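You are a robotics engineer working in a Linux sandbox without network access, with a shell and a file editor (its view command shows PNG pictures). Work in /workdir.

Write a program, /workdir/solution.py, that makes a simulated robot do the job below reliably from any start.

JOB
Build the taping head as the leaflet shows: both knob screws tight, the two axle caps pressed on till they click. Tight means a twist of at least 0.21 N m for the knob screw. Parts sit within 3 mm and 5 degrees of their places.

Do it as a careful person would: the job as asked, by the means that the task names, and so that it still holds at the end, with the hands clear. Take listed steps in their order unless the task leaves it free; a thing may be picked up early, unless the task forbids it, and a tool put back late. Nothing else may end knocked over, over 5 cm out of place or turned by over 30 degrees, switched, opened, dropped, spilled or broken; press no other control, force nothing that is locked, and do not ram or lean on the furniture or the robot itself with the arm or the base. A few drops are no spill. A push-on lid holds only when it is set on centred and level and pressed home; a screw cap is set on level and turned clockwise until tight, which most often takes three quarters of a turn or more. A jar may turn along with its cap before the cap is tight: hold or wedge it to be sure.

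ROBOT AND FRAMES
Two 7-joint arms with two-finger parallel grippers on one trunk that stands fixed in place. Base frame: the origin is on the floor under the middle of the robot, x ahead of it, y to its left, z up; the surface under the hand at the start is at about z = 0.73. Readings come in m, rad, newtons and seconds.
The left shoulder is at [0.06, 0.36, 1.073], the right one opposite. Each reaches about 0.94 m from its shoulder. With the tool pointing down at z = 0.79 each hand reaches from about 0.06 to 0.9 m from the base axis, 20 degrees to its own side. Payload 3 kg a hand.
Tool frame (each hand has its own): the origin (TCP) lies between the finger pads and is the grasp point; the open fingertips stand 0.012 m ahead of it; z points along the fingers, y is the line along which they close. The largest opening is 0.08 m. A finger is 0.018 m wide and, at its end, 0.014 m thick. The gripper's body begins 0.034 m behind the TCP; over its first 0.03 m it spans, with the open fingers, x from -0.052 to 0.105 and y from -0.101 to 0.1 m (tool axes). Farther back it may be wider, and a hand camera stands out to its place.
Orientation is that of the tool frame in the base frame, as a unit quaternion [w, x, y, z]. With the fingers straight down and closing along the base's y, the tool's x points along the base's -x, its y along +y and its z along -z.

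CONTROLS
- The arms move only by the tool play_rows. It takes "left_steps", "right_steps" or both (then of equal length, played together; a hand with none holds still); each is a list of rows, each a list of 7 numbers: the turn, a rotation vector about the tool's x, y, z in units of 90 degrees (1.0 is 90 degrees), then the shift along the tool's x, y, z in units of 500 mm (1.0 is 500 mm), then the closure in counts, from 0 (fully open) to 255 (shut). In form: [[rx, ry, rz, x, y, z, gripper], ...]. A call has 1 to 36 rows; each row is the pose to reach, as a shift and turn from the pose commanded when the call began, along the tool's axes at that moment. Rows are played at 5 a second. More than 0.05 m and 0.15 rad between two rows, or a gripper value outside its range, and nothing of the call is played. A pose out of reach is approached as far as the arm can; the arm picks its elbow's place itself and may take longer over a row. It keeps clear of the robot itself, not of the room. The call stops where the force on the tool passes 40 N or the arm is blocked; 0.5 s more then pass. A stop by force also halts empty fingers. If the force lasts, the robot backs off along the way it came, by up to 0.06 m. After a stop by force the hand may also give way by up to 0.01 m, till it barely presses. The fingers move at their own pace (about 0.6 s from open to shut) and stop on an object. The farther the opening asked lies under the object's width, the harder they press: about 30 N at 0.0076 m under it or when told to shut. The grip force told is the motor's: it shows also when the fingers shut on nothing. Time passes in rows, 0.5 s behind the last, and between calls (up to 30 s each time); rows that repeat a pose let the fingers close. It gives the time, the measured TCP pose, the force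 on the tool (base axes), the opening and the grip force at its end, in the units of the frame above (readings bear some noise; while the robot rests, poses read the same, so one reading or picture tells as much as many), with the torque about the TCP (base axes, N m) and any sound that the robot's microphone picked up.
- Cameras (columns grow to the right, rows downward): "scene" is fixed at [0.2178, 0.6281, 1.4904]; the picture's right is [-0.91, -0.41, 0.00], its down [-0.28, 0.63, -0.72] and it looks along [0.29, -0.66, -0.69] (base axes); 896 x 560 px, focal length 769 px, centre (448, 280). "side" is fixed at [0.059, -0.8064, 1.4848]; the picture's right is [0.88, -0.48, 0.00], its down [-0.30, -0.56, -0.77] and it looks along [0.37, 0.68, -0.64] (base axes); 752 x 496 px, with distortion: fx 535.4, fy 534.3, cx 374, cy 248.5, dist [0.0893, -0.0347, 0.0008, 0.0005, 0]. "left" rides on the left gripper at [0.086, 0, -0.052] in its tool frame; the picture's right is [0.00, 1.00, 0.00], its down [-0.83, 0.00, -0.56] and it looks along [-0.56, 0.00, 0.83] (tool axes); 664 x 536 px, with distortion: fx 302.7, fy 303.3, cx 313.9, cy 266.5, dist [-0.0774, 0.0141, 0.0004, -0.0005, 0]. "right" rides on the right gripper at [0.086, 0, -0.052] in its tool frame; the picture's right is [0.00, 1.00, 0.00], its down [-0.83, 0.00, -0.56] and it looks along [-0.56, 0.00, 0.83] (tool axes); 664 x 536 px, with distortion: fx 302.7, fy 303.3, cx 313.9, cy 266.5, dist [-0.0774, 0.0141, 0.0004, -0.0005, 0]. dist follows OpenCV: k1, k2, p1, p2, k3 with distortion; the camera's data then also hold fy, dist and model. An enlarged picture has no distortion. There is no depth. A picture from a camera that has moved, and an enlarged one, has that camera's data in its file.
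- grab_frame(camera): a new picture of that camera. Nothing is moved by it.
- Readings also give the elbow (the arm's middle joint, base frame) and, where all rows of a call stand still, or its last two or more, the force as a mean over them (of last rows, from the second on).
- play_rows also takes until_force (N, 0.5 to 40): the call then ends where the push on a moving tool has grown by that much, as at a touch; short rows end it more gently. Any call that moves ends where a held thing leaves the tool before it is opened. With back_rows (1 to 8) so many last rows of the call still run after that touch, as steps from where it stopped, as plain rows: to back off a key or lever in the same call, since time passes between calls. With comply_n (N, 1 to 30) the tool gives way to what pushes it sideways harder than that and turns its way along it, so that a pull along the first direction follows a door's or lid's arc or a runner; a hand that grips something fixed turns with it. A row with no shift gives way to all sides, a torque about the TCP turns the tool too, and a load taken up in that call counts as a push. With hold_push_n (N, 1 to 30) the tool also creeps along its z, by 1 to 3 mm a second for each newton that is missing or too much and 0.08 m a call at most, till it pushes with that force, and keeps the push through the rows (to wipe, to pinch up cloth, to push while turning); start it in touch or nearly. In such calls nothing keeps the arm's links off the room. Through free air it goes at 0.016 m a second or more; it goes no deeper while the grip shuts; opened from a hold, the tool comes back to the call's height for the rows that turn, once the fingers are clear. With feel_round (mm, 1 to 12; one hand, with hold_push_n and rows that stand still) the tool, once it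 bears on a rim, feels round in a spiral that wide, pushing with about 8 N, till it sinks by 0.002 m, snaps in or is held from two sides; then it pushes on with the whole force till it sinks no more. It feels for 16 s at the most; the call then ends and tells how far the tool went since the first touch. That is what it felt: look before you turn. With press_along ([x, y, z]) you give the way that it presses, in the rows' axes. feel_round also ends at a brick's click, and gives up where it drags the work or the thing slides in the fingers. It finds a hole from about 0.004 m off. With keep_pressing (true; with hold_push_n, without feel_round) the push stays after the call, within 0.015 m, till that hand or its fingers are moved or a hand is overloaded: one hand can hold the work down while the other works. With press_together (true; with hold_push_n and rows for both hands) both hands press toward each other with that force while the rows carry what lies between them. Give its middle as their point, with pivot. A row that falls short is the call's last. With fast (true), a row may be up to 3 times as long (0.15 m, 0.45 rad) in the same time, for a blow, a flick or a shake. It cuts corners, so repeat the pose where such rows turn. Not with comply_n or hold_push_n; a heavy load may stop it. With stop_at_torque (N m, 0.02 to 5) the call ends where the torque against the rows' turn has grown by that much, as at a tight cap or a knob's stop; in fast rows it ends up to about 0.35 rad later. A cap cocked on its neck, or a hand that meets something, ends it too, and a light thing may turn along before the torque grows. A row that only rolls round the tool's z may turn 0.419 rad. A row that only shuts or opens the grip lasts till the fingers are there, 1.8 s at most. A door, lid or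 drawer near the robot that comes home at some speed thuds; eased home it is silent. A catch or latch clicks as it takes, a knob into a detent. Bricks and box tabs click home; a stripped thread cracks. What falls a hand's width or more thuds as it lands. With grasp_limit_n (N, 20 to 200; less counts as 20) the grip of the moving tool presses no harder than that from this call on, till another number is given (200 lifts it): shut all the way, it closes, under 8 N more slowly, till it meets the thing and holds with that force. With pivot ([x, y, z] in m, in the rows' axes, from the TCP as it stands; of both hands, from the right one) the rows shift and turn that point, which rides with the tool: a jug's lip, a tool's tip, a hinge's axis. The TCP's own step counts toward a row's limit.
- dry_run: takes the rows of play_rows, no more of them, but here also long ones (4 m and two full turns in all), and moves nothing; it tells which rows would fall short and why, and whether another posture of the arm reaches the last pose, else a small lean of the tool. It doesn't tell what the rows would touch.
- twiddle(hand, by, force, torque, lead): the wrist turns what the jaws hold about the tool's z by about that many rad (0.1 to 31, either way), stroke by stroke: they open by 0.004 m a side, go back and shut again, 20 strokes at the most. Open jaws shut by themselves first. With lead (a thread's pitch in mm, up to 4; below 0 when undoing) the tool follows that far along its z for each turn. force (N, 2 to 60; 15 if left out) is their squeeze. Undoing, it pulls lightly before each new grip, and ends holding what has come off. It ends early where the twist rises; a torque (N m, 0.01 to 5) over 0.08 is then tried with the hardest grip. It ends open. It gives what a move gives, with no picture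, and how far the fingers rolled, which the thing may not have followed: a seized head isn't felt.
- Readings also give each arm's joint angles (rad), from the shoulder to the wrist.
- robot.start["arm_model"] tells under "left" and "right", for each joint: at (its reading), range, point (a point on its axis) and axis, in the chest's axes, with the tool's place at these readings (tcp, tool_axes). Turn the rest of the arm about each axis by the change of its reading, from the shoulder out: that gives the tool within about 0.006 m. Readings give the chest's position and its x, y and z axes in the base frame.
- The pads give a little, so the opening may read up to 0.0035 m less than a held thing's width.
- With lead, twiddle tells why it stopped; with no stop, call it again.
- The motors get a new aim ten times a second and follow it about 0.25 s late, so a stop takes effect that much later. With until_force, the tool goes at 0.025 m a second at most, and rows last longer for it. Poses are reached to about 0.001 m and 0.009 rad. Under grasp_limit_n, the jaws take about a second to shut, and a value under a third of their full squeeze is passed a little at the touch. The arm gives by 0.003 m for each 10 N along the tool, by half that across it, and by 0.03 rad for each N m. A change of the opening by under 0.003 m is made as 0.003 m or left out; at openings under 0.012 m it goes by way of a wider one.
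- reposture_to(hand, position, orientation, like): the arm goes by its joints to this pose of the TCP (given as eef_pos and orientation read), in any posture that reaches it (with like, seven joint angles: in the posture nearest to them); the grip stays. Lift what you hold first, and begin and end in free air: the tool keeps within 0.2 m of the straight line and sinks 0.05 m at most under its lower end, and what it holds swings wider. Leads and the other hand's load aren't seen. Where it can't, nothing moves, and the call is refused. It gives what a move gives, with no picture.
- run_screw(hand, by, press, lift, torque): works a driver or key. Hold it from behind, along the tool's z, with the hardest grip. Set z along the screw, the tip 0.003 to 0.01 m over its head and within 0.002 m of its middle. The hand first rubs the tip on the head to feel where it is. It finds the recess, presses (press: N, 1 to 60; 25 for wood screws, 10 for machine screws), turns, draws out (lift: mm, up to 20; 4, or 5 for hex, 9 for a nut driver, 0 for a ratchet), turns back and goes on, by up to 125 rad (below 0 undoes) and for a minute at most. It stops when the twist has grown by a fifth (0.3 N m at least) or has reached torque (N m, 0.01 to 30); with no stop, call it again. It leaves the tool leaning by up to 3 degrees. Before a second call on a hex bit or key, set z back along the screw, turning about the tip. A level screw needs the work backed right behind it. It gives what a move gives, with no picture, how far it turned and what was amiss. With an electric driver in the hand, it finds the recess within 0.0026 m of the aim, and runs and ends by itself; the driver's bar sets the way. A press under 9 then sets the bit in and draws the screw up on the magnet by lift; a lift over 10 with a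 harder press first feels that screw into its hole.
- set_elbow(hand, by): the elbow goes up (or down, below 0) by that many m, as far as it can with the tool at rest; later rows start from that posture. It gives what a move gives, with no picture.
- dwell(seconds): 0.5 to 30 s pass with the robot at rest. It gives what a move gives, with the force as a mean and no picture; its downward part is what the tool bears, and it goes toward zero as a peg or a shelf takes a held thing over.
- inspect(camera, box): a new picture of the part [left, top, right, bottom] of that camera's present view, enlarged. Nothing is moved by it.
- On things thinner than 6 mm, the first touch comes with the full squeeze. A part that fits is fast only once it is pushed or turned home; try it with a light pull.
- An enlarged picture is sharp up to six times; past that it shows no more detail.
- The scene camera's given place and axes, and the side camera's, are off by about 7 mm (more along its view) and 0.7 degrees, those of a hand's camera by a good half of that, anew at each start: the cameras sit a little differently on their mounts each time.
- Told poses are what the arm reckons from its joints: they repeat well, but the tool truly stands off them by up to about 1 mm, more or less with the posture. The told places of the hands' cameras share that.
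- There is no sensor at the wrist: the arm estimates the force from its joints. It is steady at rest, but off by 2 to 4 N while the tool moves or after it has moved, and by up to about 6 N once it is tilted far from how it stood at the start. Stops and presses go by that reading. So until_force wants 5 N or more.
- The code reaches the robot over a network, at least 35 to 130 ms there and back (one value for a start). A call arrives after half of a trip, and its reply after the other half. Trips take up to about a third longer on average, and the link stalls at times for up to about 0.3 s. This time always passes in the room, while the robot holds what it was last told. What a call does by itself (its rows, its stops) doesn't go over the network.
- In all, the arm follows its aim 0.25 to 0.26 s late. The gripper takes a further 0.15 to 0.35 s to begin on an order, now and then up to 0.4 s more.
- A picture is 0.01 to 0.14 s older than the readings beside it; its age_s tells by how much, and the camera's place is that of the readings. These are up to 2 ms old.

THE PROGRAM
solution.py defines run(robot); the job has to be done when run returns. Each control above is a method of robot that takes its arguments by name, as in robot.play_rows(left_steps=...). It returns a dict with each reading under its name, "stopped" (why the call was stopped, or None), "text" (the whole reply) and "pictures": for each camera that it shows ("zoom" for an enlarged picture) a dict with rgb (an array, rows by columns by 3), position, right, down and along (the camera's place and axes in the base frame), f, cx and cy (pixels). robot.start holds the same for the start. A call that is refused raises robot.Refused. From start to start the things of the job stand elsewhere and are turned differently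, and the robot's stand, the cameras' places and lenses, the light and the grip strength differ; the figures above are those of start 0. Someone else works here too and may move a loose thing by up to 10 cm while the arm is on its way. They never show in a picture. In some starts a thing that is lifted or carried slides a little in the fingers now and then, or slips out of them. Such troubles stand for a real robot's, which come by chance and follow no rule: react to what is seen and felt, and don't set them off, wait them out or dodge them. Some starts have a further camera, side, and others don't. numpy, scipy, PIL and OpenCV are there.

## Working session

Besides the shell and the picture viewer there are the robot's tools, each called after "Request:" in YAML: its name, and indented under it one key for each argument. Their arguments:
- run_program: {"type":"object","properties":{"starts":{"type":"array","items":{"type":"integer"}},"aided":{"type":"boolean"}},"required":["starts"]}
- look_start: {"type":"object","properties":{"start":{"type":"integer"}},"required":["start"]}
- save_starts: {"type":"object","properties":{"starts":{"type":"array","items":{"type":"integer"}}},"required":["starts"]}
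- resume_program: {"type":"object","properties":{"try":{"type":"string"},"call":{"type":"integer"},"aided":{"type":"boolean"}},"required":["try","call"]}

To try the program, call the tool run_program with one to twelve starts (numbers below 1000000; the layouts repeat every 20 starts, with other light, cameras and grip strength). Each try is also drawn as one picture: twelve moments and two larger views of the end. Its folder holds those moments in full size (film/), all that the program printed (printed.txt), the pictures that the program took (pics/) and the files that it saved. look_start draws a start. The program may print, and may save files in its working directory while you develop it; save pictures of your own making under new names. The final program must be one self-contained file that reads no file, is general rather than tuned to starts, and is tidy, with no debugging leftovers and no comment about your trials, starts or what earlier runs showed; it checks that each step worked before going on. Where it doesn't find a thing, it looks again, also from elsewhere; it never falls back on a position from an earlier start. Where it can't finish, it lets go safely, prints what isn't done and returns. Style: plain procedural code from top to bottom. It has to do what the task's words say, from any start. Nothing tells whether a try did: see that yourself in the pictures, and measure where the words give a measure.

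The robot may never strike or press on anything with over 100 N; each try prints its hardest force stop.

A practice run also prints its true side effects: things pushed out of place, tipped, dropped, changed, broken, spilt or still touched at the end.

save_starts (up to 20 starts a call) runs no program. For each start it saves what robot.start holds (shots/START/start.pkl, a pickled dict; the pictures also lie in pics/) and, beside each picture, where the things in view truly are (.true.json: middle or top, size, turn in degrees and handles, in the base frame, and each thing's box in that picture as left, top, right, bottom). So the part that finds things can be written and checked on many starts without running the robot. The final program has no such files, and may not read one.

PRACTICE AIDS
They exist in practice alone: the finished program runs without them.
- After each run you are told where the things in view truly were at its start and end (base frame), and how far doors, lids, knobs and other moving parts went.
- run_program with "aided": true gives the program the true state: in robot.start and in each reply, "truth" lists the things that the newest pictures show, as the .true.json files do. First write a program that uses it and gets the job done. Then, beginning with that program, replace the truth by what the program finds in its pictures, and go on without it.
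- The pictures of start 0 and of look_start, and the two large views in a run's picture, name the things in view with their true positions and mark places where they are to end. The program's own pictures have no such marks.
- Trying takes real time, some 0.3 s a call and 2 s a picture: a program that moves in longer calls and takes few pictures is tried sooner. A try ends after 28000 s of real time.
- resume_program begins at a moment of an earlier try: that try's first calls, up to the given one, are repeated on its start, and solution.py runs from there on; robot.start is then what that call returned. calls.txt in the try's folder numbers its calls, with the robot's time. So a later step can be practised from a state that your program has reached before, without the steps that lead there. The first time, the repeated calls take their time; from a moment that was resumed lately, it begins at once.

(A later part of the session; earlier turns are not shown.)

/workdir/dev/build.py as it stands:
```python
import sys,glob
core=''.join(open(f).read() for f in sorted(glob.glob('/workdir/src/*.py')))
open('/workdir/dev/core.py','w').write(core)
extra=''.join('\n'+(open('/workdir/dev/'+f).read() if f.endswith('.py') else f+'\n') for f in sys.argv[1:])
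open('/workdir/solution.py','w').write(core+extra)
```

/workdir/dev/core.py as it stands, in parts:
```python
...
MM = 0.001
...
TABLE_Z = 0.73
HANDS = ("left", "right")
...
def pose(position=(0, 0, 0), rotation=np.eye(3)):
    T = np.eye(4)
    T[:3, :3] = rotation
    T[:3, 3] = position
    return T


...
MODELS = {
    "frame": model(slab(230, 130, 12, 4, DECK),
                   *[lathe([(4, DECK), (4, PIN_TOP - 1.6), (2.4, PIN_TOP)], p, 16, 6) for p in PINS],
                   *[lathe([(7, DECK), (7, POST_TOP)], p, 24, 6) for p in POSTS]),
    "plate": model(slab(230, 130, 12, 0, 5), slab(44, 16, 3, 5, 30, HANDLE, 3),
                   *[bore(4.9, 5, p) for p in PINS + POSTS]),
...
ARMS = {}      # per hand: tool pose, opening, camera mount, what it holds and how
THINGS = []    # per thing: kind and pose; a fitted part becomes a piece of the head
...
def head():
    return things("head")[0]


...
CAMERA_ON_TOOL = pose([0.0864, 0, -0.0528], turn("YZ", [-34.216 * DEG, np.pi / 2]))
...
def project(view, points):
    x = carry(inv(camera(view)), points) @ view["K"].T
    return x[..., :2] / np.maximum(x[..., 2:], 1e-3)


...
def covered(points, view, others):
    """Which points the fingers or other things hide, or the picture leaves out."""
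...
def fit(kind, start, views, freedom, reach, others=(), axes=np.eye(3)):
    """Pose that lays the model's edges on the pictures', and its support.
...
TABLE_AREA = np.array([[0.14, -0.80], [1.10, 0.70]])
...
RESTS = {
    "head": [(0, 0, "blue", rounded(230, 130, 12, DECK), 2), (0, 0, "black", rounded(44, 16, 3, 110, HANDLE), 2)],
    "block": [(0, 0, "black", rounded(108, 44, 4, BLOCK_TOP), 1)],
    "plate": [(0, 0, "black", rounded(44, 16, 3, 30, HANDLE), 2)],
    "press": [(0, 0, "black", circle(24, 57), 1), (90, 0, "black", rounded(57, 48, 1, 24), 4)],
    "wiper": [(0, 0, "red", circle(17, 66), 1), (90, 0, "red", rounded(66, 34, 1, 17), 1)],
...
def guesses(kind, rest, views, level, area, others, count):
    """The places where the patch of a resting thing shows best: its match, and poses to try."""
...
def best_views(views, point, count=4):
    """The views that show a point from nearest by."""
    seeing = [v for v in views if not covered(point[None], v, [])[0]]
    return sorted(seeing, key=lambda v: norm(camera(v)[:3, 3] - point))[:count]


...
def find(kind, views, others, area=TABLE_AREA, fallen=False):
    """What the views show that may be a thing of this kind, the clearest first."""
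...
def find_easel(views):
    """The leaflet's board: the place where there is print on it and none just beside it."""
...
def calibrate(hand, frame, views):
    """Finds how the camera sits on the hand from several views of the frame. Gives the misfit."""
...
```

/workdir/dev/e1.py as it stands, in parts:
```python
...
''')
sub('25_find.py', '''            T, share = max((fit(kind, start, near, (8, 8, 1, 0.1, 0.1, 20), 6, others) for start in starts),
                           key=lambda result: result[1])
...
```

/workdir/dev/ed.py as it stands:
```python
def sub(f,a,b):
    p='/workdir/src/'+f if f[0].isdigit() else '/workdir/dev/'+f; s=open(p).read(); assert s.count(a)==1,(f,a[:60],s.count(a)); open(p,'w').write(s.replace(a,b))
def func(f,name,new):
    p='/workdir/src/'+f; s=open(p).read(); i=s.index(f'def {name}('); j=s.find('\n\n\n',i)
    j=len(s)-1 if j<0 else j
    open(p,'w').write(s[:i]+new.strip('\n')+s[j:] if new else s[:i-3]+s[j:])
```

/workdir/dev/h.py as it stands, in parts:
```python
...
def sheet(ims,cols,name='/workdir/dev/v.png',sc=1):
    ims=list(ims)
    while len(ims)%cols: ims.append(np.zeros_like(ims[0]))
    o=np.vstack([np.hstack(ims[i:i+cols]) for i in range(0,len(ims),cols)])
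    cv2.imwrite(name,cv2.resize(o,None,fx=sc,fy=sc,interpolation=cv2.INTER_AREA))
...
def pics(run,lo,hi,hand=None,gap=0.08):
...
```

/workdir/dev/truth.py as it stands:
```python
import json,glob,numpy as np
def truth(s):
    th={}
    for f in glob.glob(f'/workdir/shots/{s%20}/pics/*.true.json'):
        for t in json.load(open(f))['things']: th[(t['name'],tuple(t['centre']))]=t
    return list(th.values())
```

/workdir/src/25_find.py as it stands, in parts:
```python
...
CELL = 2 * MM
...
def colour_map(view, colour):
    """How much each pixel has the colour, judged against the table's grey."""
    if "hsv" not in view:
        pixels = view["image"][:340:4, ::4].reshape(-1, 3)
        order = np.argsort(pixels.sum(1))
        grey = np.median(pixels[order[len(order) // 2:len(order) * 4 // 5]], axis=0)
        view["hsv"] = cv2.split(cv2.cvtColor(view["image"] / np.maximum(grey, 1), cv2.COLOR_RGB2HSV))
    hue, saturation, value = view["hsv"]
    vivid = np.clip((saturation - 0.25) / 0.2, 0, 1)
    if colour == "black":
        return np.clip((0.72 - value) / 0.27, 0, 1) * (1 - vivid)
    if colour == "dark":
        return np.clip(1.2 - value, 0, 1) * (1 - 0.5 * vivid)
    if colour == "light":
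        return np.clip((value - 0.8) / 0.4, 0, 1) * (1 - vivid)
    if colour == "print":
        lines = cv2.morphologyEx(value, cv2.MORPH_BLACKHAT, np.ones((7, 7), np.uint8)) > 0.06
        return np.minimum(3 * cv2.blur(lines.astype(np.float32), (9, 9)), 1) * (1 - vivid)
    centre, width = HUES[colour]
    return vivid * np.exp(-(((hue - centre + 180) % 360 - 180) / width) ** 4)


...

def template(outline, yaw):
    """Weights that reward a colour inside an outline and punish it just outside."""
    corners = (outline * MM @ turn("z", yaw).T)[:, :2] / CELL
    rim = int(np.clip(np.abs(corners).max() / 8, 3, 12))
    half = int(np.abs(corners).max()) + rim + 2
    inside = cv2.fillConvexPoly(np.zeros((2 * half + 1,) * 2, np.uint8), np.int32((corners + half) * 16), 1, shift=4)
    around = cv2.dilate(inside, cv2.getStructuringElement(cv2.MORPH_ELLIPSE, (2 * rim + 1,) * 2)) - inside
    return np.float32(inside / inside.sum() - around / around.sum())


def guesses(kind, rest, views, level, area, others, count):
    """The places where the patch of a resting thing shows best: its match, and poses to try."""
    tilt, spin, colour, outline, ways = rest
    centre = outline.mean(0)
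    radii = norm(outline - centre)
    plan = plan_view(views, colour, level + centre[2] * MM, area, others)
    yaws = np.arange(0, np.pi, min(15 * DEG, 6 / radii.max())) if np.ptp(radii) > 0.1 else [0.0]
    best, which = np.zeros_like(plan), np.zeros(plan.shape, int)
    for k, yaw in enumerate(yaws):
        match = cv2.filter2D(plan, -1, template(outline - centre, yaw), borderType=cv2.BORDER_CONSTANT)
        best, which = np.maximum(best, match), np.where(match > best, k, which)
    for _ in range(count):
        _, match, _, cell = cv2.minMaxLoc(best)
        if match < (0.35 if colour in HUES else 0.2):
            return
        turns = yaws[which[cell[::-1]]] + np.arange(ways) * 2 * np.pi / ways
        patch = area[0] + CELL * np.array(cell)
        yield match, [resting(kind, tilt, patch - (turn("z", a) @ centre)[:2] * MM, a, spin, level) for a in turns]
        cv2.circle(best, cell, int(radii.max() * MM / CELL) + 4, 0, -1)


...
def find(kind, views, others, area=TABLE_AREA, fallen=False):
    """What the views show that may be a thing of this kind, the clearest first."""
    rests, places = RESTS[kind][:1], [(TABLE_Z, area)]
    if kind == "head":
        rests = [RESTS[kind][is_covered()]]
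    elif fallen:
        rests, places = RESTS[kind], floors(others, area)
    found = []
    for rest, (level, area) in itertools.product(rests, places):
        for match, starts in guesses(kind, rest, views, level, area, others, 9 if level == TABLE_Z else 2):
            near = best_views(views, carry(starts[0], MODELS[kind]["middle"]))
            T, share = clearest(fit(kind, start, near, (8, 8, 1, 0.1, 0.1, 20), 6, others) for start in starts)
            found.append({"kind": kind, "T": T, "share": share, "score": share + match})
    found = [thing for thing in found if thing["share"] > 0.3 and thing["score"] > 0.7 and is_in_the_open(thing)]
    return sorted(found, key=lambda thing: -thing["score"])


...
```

Request:
run_program:
  starts: [99,82,84,85,86,87,89,93,94]
  aided: true

```text
start 99: the program ran to its end; ended at 1417 s after 828 calls; force stops 0; side effects: none; picture: runs/022_start99/film.png
truly, at the start (base frame, m): head frame middle [0.457, -0.054, 0.778], turned -90.0 degrees; spacer sleeve middle [0.452, 0.277, 0.764], turned -85.0 degrees; spacer sleeve middle [0.304, 0.318, 0.764], turned 37.0 degrees; guide roller middle [0.362, 0.102, 0.763], turned -158.0 degrees; guide roller middle [0.485, 0.214, 0.763], turned 87.0 degrees; guide roller middle [0.513, 0.114, 0.763], turned 48.0 degrees; wiper roller middle [0.599, 0.248, 0.763], turned 113.0 degrees; press roller middle [0.525, 0.323, 0.758], turned -132.0 degrees; flanged bush middle [0.603, -0.022, 0.739], turned 28.0 degrees; flanged bush middle [0.379, 0.252, 0.739], turned -86.0 degrees; tape chute middle [0.685, 0.151, 0.763], turned 129.0 degrees; cover plate middle [0.352, -0.35, 0.746], turned -99.0 degrees; knob screw middle [0.563, -0.24, 0.74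], turned 134.0 degrees; knob screw middle [0.485, -0.413, 0.74], turned -177.0 degrees; axle cap middle [0.586, -0.133, 0.738], turned 157.0 degrees; axle cap middle [0.334, -0.16, 0.738], turned 70.0 degrees
truly, at the end (base frame, m): head frame middle [0.456, -0.054, 0.778], turned -90.0 degrees; spacer sleeve middle [0.408, 0.044, 0.777], turned -119.0 degrees; spacer sleeve middle [0.504, -0.152, 0.777], turned -84.0 degrees; guide roller middle [0.45, 0.002, 0.776], turned -159.0 degrees; guide roller middle [0.5, -0.042, 0.776], turned 58.0 degrees; guide roller middle [0.498, 0.034, 0.776], turned 41.0 degrees; wiper roller middle [0.418, -0.146, 0.776], turned -130.0 degrees; press roller middle [0.466, -0.098, 0.777], turned -125.0 degrees; flanged bush middle [0.466, -0.098, 0.752], turned -54.0 degrees; flanged bush middle [0.466, -0.098, 0.801], turned -133.0 degrees; tape chute middle [0.411, -0.053, 0.776], turned -90.0 degrees; cover plate middle [0.455, -0.054, 0.826], turned -90.0 degrees; knob screw middle [0.408, 0.044, 0.821], turned 156.0 degrees; knob screw middle [0.504, -0.152, 0.821], turned -61.0 degrees; axle cap middle [0.466, -0.098, 0.825], turned 98.0 degrees; axle cap middle [0.418, -0.146, 0.825], turned 95.0 degrees

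start 82: the program ran to its end; ended at 480 s after 336 calls; force stops 0; side effects: none; picture: runs/022_start82/film.png
truly, at the start (base frame, m): head frame middle [0.401, -0.082, 0.778], turned -87.0 degrees; spacer sleeve middle [0.511, -0.221, 0.764], turned -172.0 degrees; spacer sleeve middle [0.56, 0.13, 0.764], turned -13.0 degrees; guide roller middle [0.41, 0.148, 0.763], turned -124.0 degrees; guide roller middle [0.539, -0.021, 0.763], turned -128.0 degrees; guide roller middle [0.254, 0.141, 0.763], turned -73.0 degrees; wiper roller middle [0.265, 0.228, 0.763], turned -46.0 degrees; press roller middle [0.466, 0.238, 0.758], turned 113.0 degrees; flanged bush middle [0.482, 0.104, 0.739], turned 131.0 degrees; flanged bush middle [0.288, 0.091, 0.739], turned -80.0 degrees; tape chute middle [0.267, -0.051, 0.763], turned -104.0 degrees; cover plate middle [0.311, -0.401, 0.746], turned -97.0 degrees; knob screw middle [0.539, -0.16, 0.74], turned 59.0 degrees; knob screw middle [0.438, -0.267, 0.74], turned -169.0 degrees; axle cap middle [0.522, -0.31, 0.738], turned -166.0 degrees; axle cap middle [0.411, -0.552, 0.738], turned -36.0 degrees
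truly, at the end (base frame, m): head frame middle [0.401, -0.082, 0.778], turned -87.0 degrees; spacer sleeve middle [0.511, -0.221, 0.764], turned -172.0 degrees; spacer sleeve middle [0.56, 0.13, 0.764], turned -13.0 degrees; guide roller middle [0.41, 0.148, 0.763], turned -124.0 degrees; guide roller middle [0.539, -0.021, 0.763], turned -128.0 degrees; guide roller middle [0.248, 0.146, 0.763], turned -72.0 degrees; wiper roller middle [0.265, 0.228, 0.763], turned -46.0 degrees; press roller middle [0.413, -0.125, 0.777], turned -98.0 degrees; flanged bush middle [0.413, -0.125, 0.752], turned 128.0 degrees; flanged bush middle [0.268, 0.128, 0.739], turned 161.0 degrees; tape chute middle [0.267, -0.051, 0.763], turned -104.0 degrees; cover plate middle [0.311, -0.401, 0.746], turned -97.0 degrees; knob screw middle [0.606, -0.512, 0.74], turned 22.0 degrees; knob screw middle [0.438, -0.267, 0.74], turned -169.0 degrees; axle cap middle [0.522, -0.31, 0.738], turned -166.0 degrees; axle cap middle [0.411, -0.552, 0.738], turned -36.0 degrees
Stopped: the upper flanged bush was not found again.
Not fitted: upper flanged bush, guide roller, guide roller, guide roller, wiper roller, tape chute, spacer sleeve, spacer sleeve, cover plate, knob screw, knob screw, axle cap, axle cap

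start 84: the program ran to its end; ended at 785 s after 565 calls; force stops 0; side effects: none; picture: runs/022_start84/film.png
truly, at the start (base frame, m): head frame middle [0.585, -0.044, 0.778], turned 82.0 degrees; spacer sleeve middle [0.529, 0.116, 0.764], turned 45.0 degrees; spacer sleeve middle [0.397, 0.322, 0.764], turned 113.0 degrees; guide roller middle [0.372, 0.223, 0.763], turned 67.0 degrees; guide roller middle [0.443, -0.155, 0.763], turned -118.0 degrees; guide roller middle [0.527, 0.185, 0.763], turned -168.0 degrees; wiper roller middle [0.608, 0.298, 0.763], turned 139.0 degrees; press roller middle [0.615, 0.217, 0.758], turned -106.0 degrees; flanged bush middle [0.461, 0.155, 0.739], turned -25.0 degrees; flanged bush middle [0.377, 0.108, 0.739], turned -78.0 degrees; tape chute middle [0.453, -0.022, 0.763], turned -51.0 degrees; cover plate middle [0.441, -0.349, 0.746], turned -89.0 degrees; knob screw middle [0.387, -0.168, 0.74], turned 58.0 degrees; knob screw middle [0.673, -0.372, 0.74], turned -39.0 degrees; axle cap middle [0.428, 0.052, 0.738], turned -136.0 degrees; axle cap middle [0.379, -0.056, 0.738], turned -148.0 degrees
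truly, at the end (base frame, m): head frame middle [0.585, -0.044, 0.778], turned 82.0 degrees; spacer sleeve middle [0.529, 0.116, 0.764], turned 45.0 degrees; spacer sleeve middle [0.397, 0.322, 0.764], turned 113.0 degrees; guide roller middle [0.583, -0.101, 0.776], turned 48.0 degrees; guide roller middle [0.54, -0.05, 0.776], turned -94.0 degrees; guide roller middle [0.531, -0.126, 0.776], turned 170.0 degrees; wiper roller middle [0.635, 0.041, 0.776], turned 64.0 degrees; press roller middle [0.582, 0.0, 0.777], turned -99.0 degrees; flanged bush middle [0.582, 0.001, 0.752], turned -82.0 degrees; flanged bush middle [0.582, 0.001, 0.801], turned -68.0 degrees; tape chute middle [0.484, 0.01, 0.74], turned 8.0 degrees; cover plate middle [0.441, -0.349, 0.746], turned -89.0 degrees; knob screw middle [0.383, -0.165, 0.74], turned 97.0 degrees; knob screw middle [0.673, -0.372, 0.74], turned -39.0 degrees; axle cap middle [0.428, 0.052, 0.738], turned -136.0 degrees; axle cap middle [0.379, -0.056, 0.738], turned -148.0 degrees
Stopped: the tape chute could not be fitted.
Not fitted: tape chute, spacer sleeve, spacer sleeve, cover plate, knob screw, knob screw, axle cap, axle cap

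start 85: the program ran to its end; ended at 1273 s after 865 calls; force stops 0; side effects: none; picture: runs/022_start85/film.png
truly, at the start (base frame, m): head frame middle [0.56, -0.11, 0.778], turned 87.0 degrees; spacer sleeve middle [0.567, 0.215, 0.764], turned -45.0 degrees; spacer sleeve middle [0.472, 0.141, 0.764], turned 78.0 degrees; guide roller middle [0.399, -0.222, 0.763], turned -106.0 degrees; guide roller middle [0.415, -0.133, 0.763], turned -122.0 degrees; guide roller middle [0.548, 0.075, 0.763], turned 122.0 degrees; wiper roller middle [0.543, 0.135, 0.763], turned -56.0 degrees; press roller middle [0.643, 0.054, 0.758], turned 76.0 degrees; flanged bush middle [0.44, 0.249, 0.739], turned -101.0 degrees; flanged bush middle [0.459, 0.076, 0.739], turned -57.0 degrees; tape chute middle [0.538, 0.315, 0.763], turned 135.0 degrees; cover plate middle [0.457, -0.408, 0.746], turned -102.0 degrees; knob screw middle [0.701, -0.243, 0.74], turned 12.0 degrees; knob screw middle [0.706, -0.437, 0.74], turned 77.0 degrees; axle cap middle [0.608, -0.272, 0.738], turned 174.0 degrees; axle cap middle [0.669, -0.475, 0.738], turned 69.0 degrees
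truly, at the end (base frame, m): head frame middle [0.56, -0.11, 0.778], turned 87.0 degrees; spacer sleeve middle [0.517, -0.01, 0.777], turned -71.0 degrees; spacer sleeve middle [0.604, -0.21, 0.777], turned 50.0 degrees; guide roller middle [0.516, -0.119, 0.776], turned -103.0 degrees; guide roller middle [0.564, -0.166, 0.776], turned 180.0 degrees; guide roller middle [0.514, -0.195, 0.776], turned 101.0 degrees; wiper roller middle [0.602, -0.02, 0.776], turned -5.0 degrees; press roller middle [0.552, -0.065, 0.777], turned 54.0 degrees; flanged bush middle [0.552, -0.066, 0.752], turned 150.0 degrees; flanged bush middle [0.552, -0.065, 0.801], turned -62.0 degrees; tape chute middle [0.604, -0.113, 0.776], turned -93.0 degrees; cover plate middle [0.56, -0.11, 0.827], turned 87.0 degrees; knob screw middle [0.615, -0.359, 0.765], turned 61.0 degrees; knob screw middle [0.706, -0.437, 0.74], turned 77.0 degrees; axle cap middle [0.608, -0.272, 0.738], turned 174.0 degrees; axle cap middle [0.669, -0.475, 0.738], turned 69.0 degrees
Stopped: the knob screw was not found again.
Not fitted: knob screw, knob screw, axle cap, axle cap

start 86: the program ran to its end; ended at 1422 s after 840 calls; force stops 0; side effects: none; picture: runs/022_start86/film.png
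truly, at the start (base frame, m): head frame middle [0.408, -0.049, 0.778], turned -90.0 degrees; spacer sleeve middle [0.565, -0.075, 0.764], turned -133.0 degrees; spacer sleeve middle [0.426, 0.397, 0.764], turned -134.0 degrees; guide roller middle [0.509, 0.227, 0.763], turned -2.0 degrees; guide roller middle [0.551, 0.212, 0.763], turned -93.0 degrees; guide roller middle [0.258, -0.03, 0.763], turned 103.0 degrees; wiper roller middle [0.402, 0.127, 0.763], turned 178.0 degrees; press roller middle [0.292, -0.095, 0.758], turned 174.0 degrees; flanged bush middle [0.46, 0.108, 0.739], turned 127.0 degrees; flanged bush middle [0.356, 0.239, 0.739], turned -128.0 degrees; tape chute middle [0.32, 0.127, 0.763], turned -147.0 degrees; cover plate middle [0.287, -0.312, 0.746], turned -90.0 degrees; knob screw middle [0.469, -0.443, 0.74], turned 26.0 degrees; knob screw middle [0.439, -0.191, 0.74], turned -165.0 degrees; axle cap middle [0.224, -0.167, 0.738], turned -47.0 degrees; axle cap middle [0.557, 0.0, 0.738], turned 114.0 degrees
truly, at the end (base frame, m): head frame middle [0.407, -0.049, 0.778], turned -90.0 degrees; spacer sleeve middle [0.359, 0.049, 0.777], turned -47.0 degrees; spacer sleeve middle [0.455, -0.147, 0.777], turned 163.0 degrees; guide roller middle [0.45, 0.039, 0.776], turned -37.0 degrees; guide roller middle [0.452, -0.037, 0.776], turned -146.0 degrees; guide roller middle [0.401, 0.007, 0.776], turned 156.0 degrees; wiper roller middle [0.37, -0.141, 0.776], turned -143.0 degrees; press roller middle [0.418, -0.093, 0.777], turned -29.0 degrees; flanged bush middle [0.418, -0.092, 0.752], turned 124.0 degrees; flanged bush middle [0.417, -0.093, 0.801], turned 175.0 degrees; tape chute middle [0.363, -0.047, 0.776], turned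 91.0 degrees; cover plate middle [0.408, -0.049, 0.826], turned -90.0 degrees; knob screw middle [0.456, -0.147, 0.821], turned 137.0 degrees; knob screw middle [0.359, 0.049, 0.821], turned -150.0 degrees; axle cap middle [0.37, -0.141, 0.826], turned 60.0 degrees; axle cap middle [0.418, -0.093, 0.825], turned 22.0 degrees

start 87: the program ran to its end; ended at 1032 s after 727 calls; force stops 0; side effects: none; picture: runs/022_start87/film.png
truly, at the start (base frame, m): head frame middle [0.489, -0.042, 0.778], turned -18.0 degrees; spacer sleeve middle [0.29, 0.155, 0.764], turned 88.0 degrees; spacer sleeve middle [0.503, 0.257, 0.764], turned -4.0 degrees; guide roller middle [0.359, 0.378, 0.763], turned 115.0 degrees; guide roller middle [0.428, 0.204, 0.763], turned 111.0 degrees; guide roller middle [0.342, 0.195, 0.763], turned 99.0 degrees; wiper roller middle [0.572, 0.281, 0.763], turned 48.0 degrees; press roller middle [0.557, 0.115, 0.758], turned 25.0 degrees; flanged bush middle [0.321, -0.072, 0.739], turned -65.0 degrees; flanged bush middle [0.333, 0.144, 0.739], turned -88.0 degrees; tape chute middle [0.403, 0.129, 0.763], turned 129.0 degrees; cover plate middle [0.383, -0.408, 0.746], turned 104.0 degrees; knob screw middle [0.593, -0.286, 0.74], turned 136.0 degrees; knob screw middle [0.591, -0.381, 0.74], turned -160.0 degrees; axle cap middle [0.584, -0.203, 0.738], turned -63.0 degrees; axle cap middle [0.323, -0.177, 0.738], turned 113.0 degrees
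truly, at the end (base frame, m): head frame middle [0.489, -0.042, 0.778], turned -18.0 degrees; spacer sleeve middle [0.529, 0.143, 0.764], turned 104.0 degrees; spacer sleeve middle [0.503, 0.257, 0.764], turned -4.0 degrees; guide roller middle [0.491, 0.004, 0.776], turned 39.0 degrees; guide roller middle [0.434, -0.03, 0.776], turned 147.0 degrees; guide roller middle [0.418, 0.025, 0.776], turned 78.0 degrees; wiper roller middle [0.565, -0.106, 0.776], turned -6.0 degrees; press roller middle [0.533, -0.046, 0.777], turned -59.0 degrees; flanged bush middle [0.534, -0.046, 0.752], turned -27.0 degrees; flanged bush middle [0.534, -0.046, 0.801], turned -38.0 degrees; tape chute middle [0.296, 0.193, 0.74], turned 58.0 degrees; cover plate middle [0.383, -0.408, 0.746], turned 104.0 degrees; knob screw middle [0.593, -0.286, 0.74], turned 136.0 degrees; knob screw middle [0.591, -0.381, 0.74], turned -160.0 degrees; axle cap middle [0.584, -0.203, 0.738], turned -63.0 degrees; axle cap middle [0.323, -0.177, 0.738], turned 113.0 degrees
Stopped: the tape chute could not be fitted.
Not fitted: tape chute, spacer sleeve, spacer sleeve, cover plate, knob screw, knob screw, axle cap, axle cap

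start 89: the program ran to its end; ended at 1303 s after 763 calls; force stops 0; side effects: none; picture: runs/022_start89/film.png
truly, at the start (base frame, m): head frame middle [0.577, -0.087, 0.778], turned -81.0 degrees; spacer sleeve middle [0.601, 0.127, 0.764], turned 52.0 degrees; spacer sleeve middle [0.339, 0.028, 0.764], turned -180.0 degrees; guide roller middle [0.329, 0.173, 0.763], turned -75.0 degrees; guide roller middle [0.461, 0.033, 0.763], turned 83.0 degrees; guide roller middle [0.512, 0.186, 0.763], turned -81.0 degrees; wiper roller middle [0.5, 0.099, 0.763], turned 162.0 degrees; press roller middle [0.381, 0.29, 0.758], turned 44.0 degrees; flanged bush middle [0.403, -0.05, 0.739], turned -73.0 degrees; flanged bush middle [0.384, 0.144, 0.739], turned -104.0 degrees; tape chute middle [0.389, -0.152, 0.763], turned 90.0 degrees; cover plate middle [0.419, -0.411, 0.746], turned -107.0 degrees; knob screw middle [0.602, -0.256, 0.74], turned 107.0 degrees; knob screw middle [0.6, -0.519, 0.74], turned -16.0 degrees; axle cap middle [0.372, -0.23, 0.738], turned -45.0 degrees; axle cap middle [0.648, -0.361, 0.738], turned -118.0 degrees
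truly, at the end (base frame, m): head frame middle [0.576, -0.088, 0.778], turned -81.0 degrees; spacer sleeve middle [0.64, -0.177, 0.777], turned 63.0 degrees; spacer sleeve middle [0.514, 0.001, 0.777], turned 167.0 degrees; guide roller middle [0.562, -0.033, 0.776], turned -79.0 degrees; guide roller middle [0.618, -0.069, 0.776], turned 45.0 degrees; guide roller middle [0.604, 0.006, 0.776], turned -99.0 degrees; wiper roller middle [0.554, -0.184, 0.776], turned -149.0 degrees; press roller middle [0.593, -0.129, 0.777], turned -72.0 degrees; flanged bush middle [0.593, -0.129, 0.752], turned -67.0 degrees; flanged bush middle [0.593, -0.129, 0.801], turned -143.0 degrees; tape chute middle [0.532, -0.093, 0.776], turned -81.0 degrees; cover plate middle [0.576, -0.088, 0.826], turned -81.0 degrees; knob screw middle [0.64, -0.177, 0.821], turned 118.0 degrees; knob screw middle [0.513, 0.001, 0.821], turned 156.0 degrees; axle cap middle [0.593, -0.13, 0.825], turned -32.0 degrees; axle cap middle [0.683, -0.286, 0.738], turned -141.0 degrees
Stopped: no way was found to take the axle cap to its place.
Not fitted: axle cap

start 93: the program ran to its end; ended at 1400 s after 805 calls; force stops 0; side effects: none; picture: runs/022_start93/film.png
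truly, at the start (base frame, m): head frame middle [0.571, 0.061, 0.778], turned -76.0 degrees; spacer sleeve middle [0.367, 0.326, 0.764], turned -62.0 degrees; spacer sleeve middle [0.608, 0.432, 0.764], turned 16.0 degrees; guide roller middle [0.348, 0.003, 0.763], turned -87.0 degrees; guide roller middle [0.405, 0.394, 0.763], turned -152.0 degrees; guide roller middle [0.449, 0.22, 0.763], turned -150.0 degrees; wiper roller middle [0.526, 0.262, 0.763], turned 136.0 degrees; press roller middle [0.429, 0.132, 0.758], turned 148.0 degrees; flanged bush middle [0.36, 0.064, 0.739], turned 159.0 degrees; flanged bush middle [0.376, 0.236, 0.739], turned -113.0 degrees; tape chute middle [0.442, 0.325, 0.763], turned 125.0 degrees; cover plate middle [0.412, -0.25, 0.746], turned 97.0 degrees; knob screw middle [0.609, -0.279, 0.74], turned -142.0 degrees; knob screw middle [0.524, -0.13, 0.74], turned 75.0 degrees; axle cap middle [0.605, -0.199, 0.738], turned -158.0 degrees; axle cap middle [0.599, -0.148, 0.738], turned -91.0 degrees
truly, at the end (base frame, m): head frame middle [0.571, 0.061, 0.778], turned -76.0 degrees; spacer sleeve middle [0.641, -0.022, 0.777], turned -160.0 degrees; spacer sleeve middle [0.5, 0.144, 0.777], turned -12.0 degrees; guide roller middle [0.59, 0.156, 0.776], turned -56.0 degrees; guide roller middle [0.551, 0.114, 0.776], turned 172.0 degrees; guide roller middle [0.611, 0.083, 0.776], turned -161.0 degrees; wiper roller middle [0.556, -0.038, 0.776], turned -112.0 degrees; press roller middle [0.591, 0.021, 0.777], turned -122.0 degrees; flanged bush middle [0.591, 0.021, 0.752], turned -163.0 degrees; flanged bush middle [0.591, 0.021, 0.801], turned 65.0 degrees; tape chute middle [0.527, 0.052, 0.776], turned -76.0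 degrees; cover plate middle [0.571, 0.061, 0.826], turned -76.0 degrees; knob screw middle [0.5, 0.144, 0.821], turned -18.0 degrees; knob screw middle [0.641, -0.023, 0.821], turned 54.0 degrees; axle cap middle [0.591, 0.021, 0.825], turned -126.0 degrees; axle cap middle [0.556, -0.038, 0.825], turned -73.0 degrees

start 94: the program ran to its end; ended at 225 s after 159 calls; force stops 0; side effects: none; picture: runs/022_start94/film.png
truly, at the start (base frame, m): head frame middle [0.549, -0.153, 0.778], turned -91.0 degrees; spacer sleeve middle [0.406, 0.277, 0.764], turned -140.0 degrees; spacer sleeve middle [0.513, 0.231, 0.764], turned 170.0 degrees; guide roller middle [0.451, 0.114, 0.763], turned 47.0 degrees; guide roller middle [0.386, -0.075, 0.763], turned -30.0 degrees; guide roller middle [0.584, 0.0, 0.763], turned -22.0 degrees; wiper roller middle [0.397, 0.174, 0.763], turned 29.0 degrees; press roller middle [0.585, 0.231, 0.758], turned -102.0 degrees; flanged bush middle [0.438, -0.125, 0.739], turned 61.0 degrees; flanged bush middle [0.492, 0.173, 0.739], turned -86.0 degrees; tape chute middle [0.589, 0.064, 0.763], turned 32.0 degrees; cover plate middle [0.461, -0.437, 0.746], turned 94.0 degrees; knob screw middle [0.398, -0.216, 0.74], turned 86.0 degrees; knob screw middle [0.652, -0.574, 0.74], turned -43.0 degrees; axle cap middle [0.435, -0.274, 0.738], turned 22.0 degrees; axle cap middle [0.643, -0.186, 0.738], turned -52.0 degrees
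truly, at the end (base frame, m): head frame middle [0.549, -0.153, 0.778], turned -91.0 degrees; spacer sleeve middle [0.406, 0.277, 0.764], turned -140.0 degrees; spacer sleeve middle [0.513, 0.231, 0.764], turned 170.0 degrees; guide roller middle [0.451, 0.114, 0.763], turned 47.0 degrees; guide roller middle [0.386, -0.075, 0.763], turned -30.0 degrees; guide roller middle [0.584, 0.0, 0.763], turned -22.0 degrees; wiper roller middle [0.397, 0.174, 0.763], turned 29.0 degrees; press roller middle [0.585, 0.231, 0.758], turned -102.0 degrees; flanged bush middle [0.438, -0.125, 0.739], turned 61.0 degrees; flanged bush middle [0.492, 0.173, 0.739], turned -86.0 degrees; tape chute middle [0.589, 0.064, 0.763], turned 32.0 degrees; cover plate middle [0.461, -0.437, 0.746], turned 94.0 degrees; knob screw middle [0.398, -0.216, 0.74], turned 86.0 degrees; knob screw middle [0.652, -0.574, 0.74], turned -43.0 degrees; axle cap middle [0.435, -0.274, 0.738], turned 22.0 degrees; axle cap middle [0.643, -0.186, 0.738], turned -52.0 degrees
Stopped: the guide roller was not found.
Not fitted: lower flanged bush, press roller, upper flanged bush, guide roller, guide roller, guide roller, wiper roller, tape chute, spacer sleeve, spacer sleeve, cover plate, knob screw, knob screw, axle cap, axle cap
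```

```bash
cd /workdir && sed -E 's/ +/ /g' runs/022_start94/log.txt | cut -c1-260 | head -70
```

```text
[0 0s] DROPS {0: (0, 0.12), 1: (15, 0.12), 2: (0, 0.12), 7: (20, 0.12), 12: (0, 0.12), 14: (0, 0.12)}
[0 0s] > take_stock 
[28 30s] find head ['[ 0.55 -0.154 0.782] 0.50/1.31 t0']
[43 51s] < calibrate = 6.776975701576498e-05 cpu0.7
[61 79s] < calibrate = 0.00017331900452546864 cpu0.8
[61 79s] find block ['[ 0.615 -0.439 0.744] 0.96/1.61 t0', '[1.062 0.442 0.745] 0.41/0.74 t0']
[61 79s] < confirmed = (block@[ 0.615 -0.439 0.744]) cpu0.0
[61 79s] find plate ['[ 0.462 -0.436 0.744] 0.75/1.33 t0', '[1.052 0.301 0.745] 0.40/0.78 t0', '[1.053 0.238 0.745] 0.38/0.75 t0', '[1.053 0.432 0.745] 0.37/0.72 t0']
[61 79s] < confirmed = (plate@[ 0.462 -0.436 0.744]) cpu0.0
[61 79s] find press ['[0.583 0.232 0.759] 0.83/1.41 t0']
[61 79s] < confirmed = (press@[0.583 0.232 0.759]) cpu0.0
[61 79s] find wiper ['[0.396 0.174 0.763] 0.74/1.40 t0']
[61 79s] < confirmed = (wiper@[0.396 0.174 0.763]) cpu0.0
[61 79s] find chute ['[0.589 0.065 0.763] 0.71/1.26 t0']
[61 79s] < confirmed = (chute@[0.589 0.065 0.763]) cpu0.0
[61 79s] find sleeve ['[0.404 0.278 0.764] 0.70/1.21 t0', '[0.511 0.231 0.765] 0.71/1.15 t0']
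[65 93s] fit measure_thing sleeve share 0.94 n143 d[-0.3 -0.4 0. ] r[ 0. 0. -0.1]
[65 93s] < confirmed = (sleeve@[0.404 0.278 0.764], sleeve@[0.511 0.231 0.765]) cpu0.1
[65 93s] find guide ['[0.583 0.001 0.763] 0.69/1.01 t0', '[ 0.386 -0.074 0.763] 0.62/0.96 t0', '[0.735 0.703 0.763] 0.40/0.77 t0']
[68 97s] fit measure_thing guide share 0.89 n141 d[-1.4 -0.4 0.4] r[0. 0. 1.1]
[71 99s] fit measure_thing guide share 0.87 n141 d[-1.5 -0. 0.3] r[0. 0.1 0.1]
[74 105s] fit measure_thing guide share 0.01 n141 d[ 0.1 -0.4 -0. ] r[0. 0. 0.]
[74 105s] MULTI 0.02 d[-4.9 1.6 -0. ]
[77 110s] fit measure_thing guide share 0.01 n141 d[1.2 0.4 0. ] r[-0. 0. 0.]
[77 110s] MULTI 0.02 d[-5.6 4.5 -0. ]
[77 110s] < confirmed = (guide@[0.582 0. 0.763], guide@[ 0.384 -0.074 0.763]) cpu0.5
[77 110s] find upper bush ['[0.491 0.174 0.74 ] 0.83/1.65 t0', '[ 0.435 -0.125 0.739] 0.47/0.95 t0']
[77 110s] < confirmed = (upper bush@[0.491 0.174 0.74 ]) cpu0.0
[77 110s] find lower bush ['[ 0.437 -0.124 0.738] 0.57/1.39 t0']
[77 110s] < confirmed = (lower bush@[ 0.437 -0.124 0.738]) cpu0.0
[77 110s] find screw ['[ 0.652 -0.573 0.739] 0.78/1.49 t66', '[ 0.398 -0.215 0.74 ] 0.60/1.27 t66']
[77 110s] < confirmed = (screw@[ 0.652 -0.573 0.739], screw@[ 0.398 -0.215 0.74 ]) cpu0.0
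[77 110s] find cap ['[ 0.644 -0.185 0.738] 0.69/1.43 t0', '[ 0.436 -0.273 0.737] 0.68/1.30 t0']
[77 110s] < confirmed = (cap@[ 0.644 -0.185 0.738], cap@[ 0.436 -0.273 0.737]) cpu0.0
[103 143s] find guide ['[1.059 0.252 0.763] 0.45/0.81 t0', '[0.735 0.703 0.763] 0.40/0.77 t0']
[108 156s] fit measure_thing guide share 0.31 n51 d[-4.8 0.8 -0.1] r[-0. 0. 0.]
[108 156s] MULTI 0.40 d[-4.2 -5.1 -0. ]
[111 160s] fit measure_thing guide share 0.23 n102 d[-3.3 -2.4 -0. ] r[0. 0. 0.]
[111 160s] MULTI 0.30 d[-6.4 -0.6 -0. ]
[114 164s] fit measure_thing guide share 0.00 n141 d[0. 0. 0.] r[0. 0. 0.]
[114 164s] MULTI 0.04 d[-0.2 8.2 0. ]
[117 169s] fit measure_thing guide share 0.00 n141 d[-0.4 0.9 0. ] r[-0. 0. -0.1]
[117 169s] MULTI 0.02 d[0.5 6.4 0. ]
[117 169s] < confirmed = () cpu0.7
[143 196s] find guide ['[ 0.987 -0.694 0.742] 0.46/0.80 t90', '[0.735 0.703 0.763] 0.36/0.72 t0']
[146 206s] fit measure_thing guide share 0.24 n138 d[ 0.9 -2.3 0. ] r[0. 0. 3.4]
[146 206s] MULTI 0.27 d[-0.8 -3.8 0.1]
[149 210s] fit measure_thing guide share 0.22 n136 d[ 3.4 -1.1 0.1] r[-0. -0. -4.4]
[149 210s] MULTI 0.22 d[-6. 4.1 -0. ]
[154 217s] fit measure_thing guide share 0.00 n141 d[0. 0. 0.] r[0. 0. 0.]
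[154 217s] MULTI 0.01 d[-0.9 7. -0. ]
[157 222s] fit measure_thing guide share 0.00 n141 d[0. 0. 0.] r[0. 0. 0.]
[157 222s] MULTI 0.04 d[1.4 7.4 0. ]
[157 222s] < confirmed = () cpu0.7
[159 225s] end
```

```bash
cd /workdir && cat dev/h.py; cat dev/t17.py; ls runs/022_start94/pics | head -50 | tr '\n' ' '; ls runs/022_start94 | tr '\n' ' '
```

```text
import sys,glob,pickle,time; sys.path.insert(0,'/workdir/dev')
import core; from core import *
from truth import truth
np.set_printoptions(precision=3,suppress=True,linewidth=170)
KIND={'head frame':'frame','spacer sleeve':'sleeve','guide roller':'guide','wiper roller':'wiper','press roller':'press','flanged bush':'lower bush','tape chute':'chute','cover plate':'plate','knob screw':'screw','axle cap':'cap'}
def load(s,run=None):
    L=pickle.load(open(sorted(glob.glob(f'/workdir/runs/{run or "0[01][019]"}_start{s}/log.pkl'))[-1],'rb'))
    ARMS.clear(); THINGS.clear()
    for h in HANDS: ARMS[h]={'mount':CAMERA_ON_TOOL,'held':None}
    return [dict(make_view(p['hand'],p,p['gap']),tag=p['tag']) for p in L]
def overlay(view,things,scale=1):
    im=np.clip(view['image'][:,:,::-1],0,255).astype(np.uint8); im=cv2.resize(im,None,fx=scale,fy=scale,interpolation=cv2.INTER_CUBIC)
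    for t in things:
        e=visible_edges(t['kind'],t['T'],view,[o for o in things if o is not t])
        for u,v in project(view,carry(t['T'],e[:,:3])): cv2.circle(im,(int(((u+.5)*scale-.5)*16),int(((v+.5)*scale-.5)*16)),12,(255,0,255),-1,cv2.LINE_AA,4)
    return im
def sheet(ims,cols,name='/workdir/dev/v.png',sc=1):
    ims=list(ims)
    while len(ims)%cols: ims.append(np.zeros_like(ims[0]))
    o=np.vstack([np.hstack(ims[i:i+cols]) for i in range(0,len(ims),cols)])
    cv2.imwrite(name,cv2.resize(o,None,fx=sc,fy=sc,interpolation=cv2.INTER_AREA))
import json,os
def restore(run,i):
    a,t,tb,MODELS['head'],n=pickle.load(open(f'/workdir/runs/{run}/state{i}.pkl','rb'))
    ARMS.clear(); ARMS.update(a); THINGS[:]=t; TABLE.update(tb)
def pics(run,lo,hi,hand=None,gap=0.08):
    out=[]
    for f in sorted(glob.glob(f'/workdir/runs/{run}/pics/*.png'),key=lambda f:int(os.path.basename(f).split('_')[0])):
        n,c=os.path.basename(f)[:-4].split('_')[:2]
        if lo<=int(n)<=hi and (c in HANDS or (c=='zoom' and hand)):
            p=json.load(open(f[:-4]+'.json')); p['rgb']=cv2.imread(f)[:,:,::-1]
            out.append(dict(make_view(c if c in HANDS else hand,p,gap),n=int(n)))
    return out
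from h import *
def loadfind(f):
    kind,views,a,arms,MODELS['head'],truth=pickle.load(open(f,'rb')); ARMS.clear(); ARMS.update(arms); THINGS[:]=a[0]
    return kind,views,a,truth
if __name__=='__main__':
    kind,views,a,truth=loadfind(sys.argv[1]); p=np.array(eval(sys.argv[2])); ims=[]
    for v in views:
        u=project(v,p).astype(int); im=np.clip(v['image'][:,:,::-1],0,255).astype(np.uint8)
        ims.append(cv2.resize(cv2.getRectSubPix(im,(140,140),tuple(map(float,u))),None,fx=3,fy=3,interpolation=cv2.INTER_CUBIC))
    sheet(ims,3)
000_left.json 000_left.png 000_right.json 000_right.png 000_scene.json 000_scene.png 000_side.json 000_side.png 006_left.json 006_left.png 009_left.json 009_left.png 013_left.json 013_left.png 016_left.json 016_left.png 022_right.json 022_right.png 026_right.json 026_right.png 029_right.json 029_right.png 033_right.json 033_right.png 037_zoom.json 037_zoom.png 040_zoom.json 040_zoom.png 044_zoom.json 044_zoom.png 047_zoom.json 047_zoom.png 051_zoom.json 051_zoom.png 059_zoom.json 059_zoom.png 062_zoom.json 062_zoom.png 066_zoom.json 066_zoom.png 069_zoom.json 069_zoom.png 073_zoom.json 073_zoom.png 079_zoom.json 079_zoom.png 082_zoom.json 082_zoom.png 086_zoom.json 086_zoom.png calls.txt film film.png log.txt o0065_sleeve.jpg o0068_guide.jpg o0071_guide.jpg o0074_guide.jpg o0077_guide.jpg o0108_guide.jpg o0111_guide.jpg o0114_guide.jpg o0117_guide.jpg o0146_guide.jpg o0149_guide.jpg o0154_guide.jpg o0157_guide.jpg pics printed.txt solution.py 
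```

```bash
cd /workdir/dev && python build.py >/dev/null; cat > t20.py <<'EOF'
from h import *
def stock(run):
    ARMS.clear(); THINGS.clear(); MODELS['head']=MODELS['frame']
    for h in HANDS: ARMS[h]={'mount':CAMERA_ON_TOOL,'held':None}
    files=sorted(glob.glob(f'/workdir/runs/{run}/pics/*.png'))
    V=[v for v in pics(run,1,36)][:8]
    THINGS.extend(find_easel(V)); THINGS.extend(find('head',V,THINGS)[:1])
    Z=[v for v in pics(run,V[-1]['n']+1,90,'right') if v['n']>V[-1]['n']]
    calibrate('right',head(),Z[:5]); calibrate('left',head(),[dict(z,hand='left') for z in Z[5:10]])
    return V
if __name__=='__main__':
    V=stock('022_start94')
    for k in ('block','plate','press','wiper','chute'): THINGS.append(find(k,V,THINGS)[0])
    THINGS.extend(find('sleeve',V,THINGS)[:2])
    for m,st in guesses('guide',RESTS['guide'][0],V,TABLE_Z,TABLE_AREA,THINGS,14): print(round(m,2),st[0][:3,3])
    p=np.array([0.451,0.114,0.78]); ims=[]
    for v in V:
        u=project(v,p); print(u, covered(np.array([[0.451,0.114,0.795]]),v,THINGS))
        im=np.clip(v['image'][:,:,::-1],0,255).astype(np.uint8)
        if 0<u[0]<664 and 0<u[1]<536: ims.append(cv2.resize(cv2.getRectSubPix(im,(110,110),tuple(map(float,u))),None,fx=3,fy=3,interpolation=cv2.INTER_CUBIC))
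    print(fit('guide',pose([0.451,0.114,0.73]),best_views(V,p),(8,8,1,.1,.1,20),6,THINGS)[1])
    sheet(ims,4)
EOF
python t20.py
```

```text
0.41 [ 0.772 -0.09   0.73 ]
0.37 [0.73  0.694 0.73 ]
0.34 [ 0.232 -0.116  0.73 ]
0.34 [ 0.232 -0.102  0.73 ]
0.34 [ 0.232 -0.088  0.73 ]
0.33 [ 0.232 -0.14   0.73 ]
0.33 [ 0.386 -0.074  0.73 ]
0.33 [ 0.232 -0.162  0.73 ]
0.33 [ 0.584 -0.     0.73 ]
0.32 [ 0.232 -0.07   0.73 ]
0.32 [ 0.454 -0.432  0.73 ]
0.3 [0.45  0.114 0.73 ]
0.28 [ 1.014 -0.2    0.73 ]
0.28 [1.046 0.524 0.73 ]
[ 96.489 231.728] [False]
[ 61.733 -11.988] [ True]
[355.407  -8.627] [ True]
[362.235 250.536] [False]
[797.536 242.334] [ True]
[911.928  -5.033] [ True]
[624.181  -5.442] [ True]
[535.052 255.131] [False]
0.6423529411764706
```

View /workdir/dev/v.png

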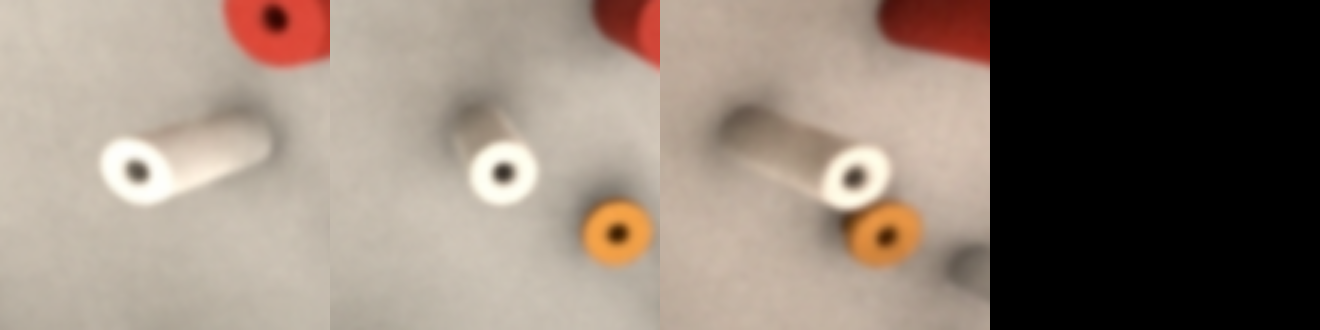

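```bash
cd /workdir/dev && cat truth.py; cat > e4.py <<'EOF'
from ed import *
sub('25_find.py', '''    yaws = np.arange(0, np.pi, min(15''', '''    if colour == "dark":
        plan = cv2.morphologyEx(plan, cv2.MORPH_TOPHAT, disc(int(radii.max() * MM / CELL) + 3))
    yaws = np.arange(0, np.pi, min(15''')
sub('25_find.py', '''cv2.dilate(inside, cv2.getStructuringElement(cv2.MORPH_ELLIPSE, (2 * rim + 1,) * 2))''', 'cv2.dilate(inside, disc(rim))')
sub('25_find.py', '''def template(outline''', '''def disc(radius):
    return cv2.getStructuringElement(cv2.MORPH_ELLIPSE, (2 * radius + 1,) * 2)


def template(outline''')
sub('25_find.py', "9 if level == TABLE_Z else 2", "12 if level == TABLE_Z else 2")
EOF
python e4.py; python build.py; python t20.py
```

```text
import json,glob,numpy as np
def truth(s):
    th={}
    for f in glob.glob(f'/workdir/shots/{s%20}/pics/*.true.json'):
        for t in json.load(open(f))['things']: th[(t['name'],tuple(t['centre']))]=t
    return list(th.values())
0.34 [ 0.584 -0.     0.73 ]
0.33 [ 0.386 -0.074  0.73 ]
0.3 [0.45  0.114 0.73 ]
0.28 [ 0.452 -0.432  0.73 ]
0.26 [ 0.772 -0.09   0.73 ]
0.25 [1.046 0.526 0.73 ]
0.23 [ 0.456 -0.484  0.73 ]
0.23 [1.042 0.092 0.73 ]
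0.23 [ 0.45  -0.458  0.73 ]
0.22 [0.73  0.694 0.73 ]
0.22 [ 0.418 -0.514  0.73 ]
0.21 [0.512 0.24  0.73 ]
[ 96.489 231.728] [False]
[ 61.733 -11.988] [ True]
[355.407  -8.627] [ True]
[362.235 250.536] [False]
[797.536 242.334] [ True]
[911.928  -5.033] [ True]
[624.181  -5.442] [ True]
[535.052 255.131] [False]
0.6423529411764706
```

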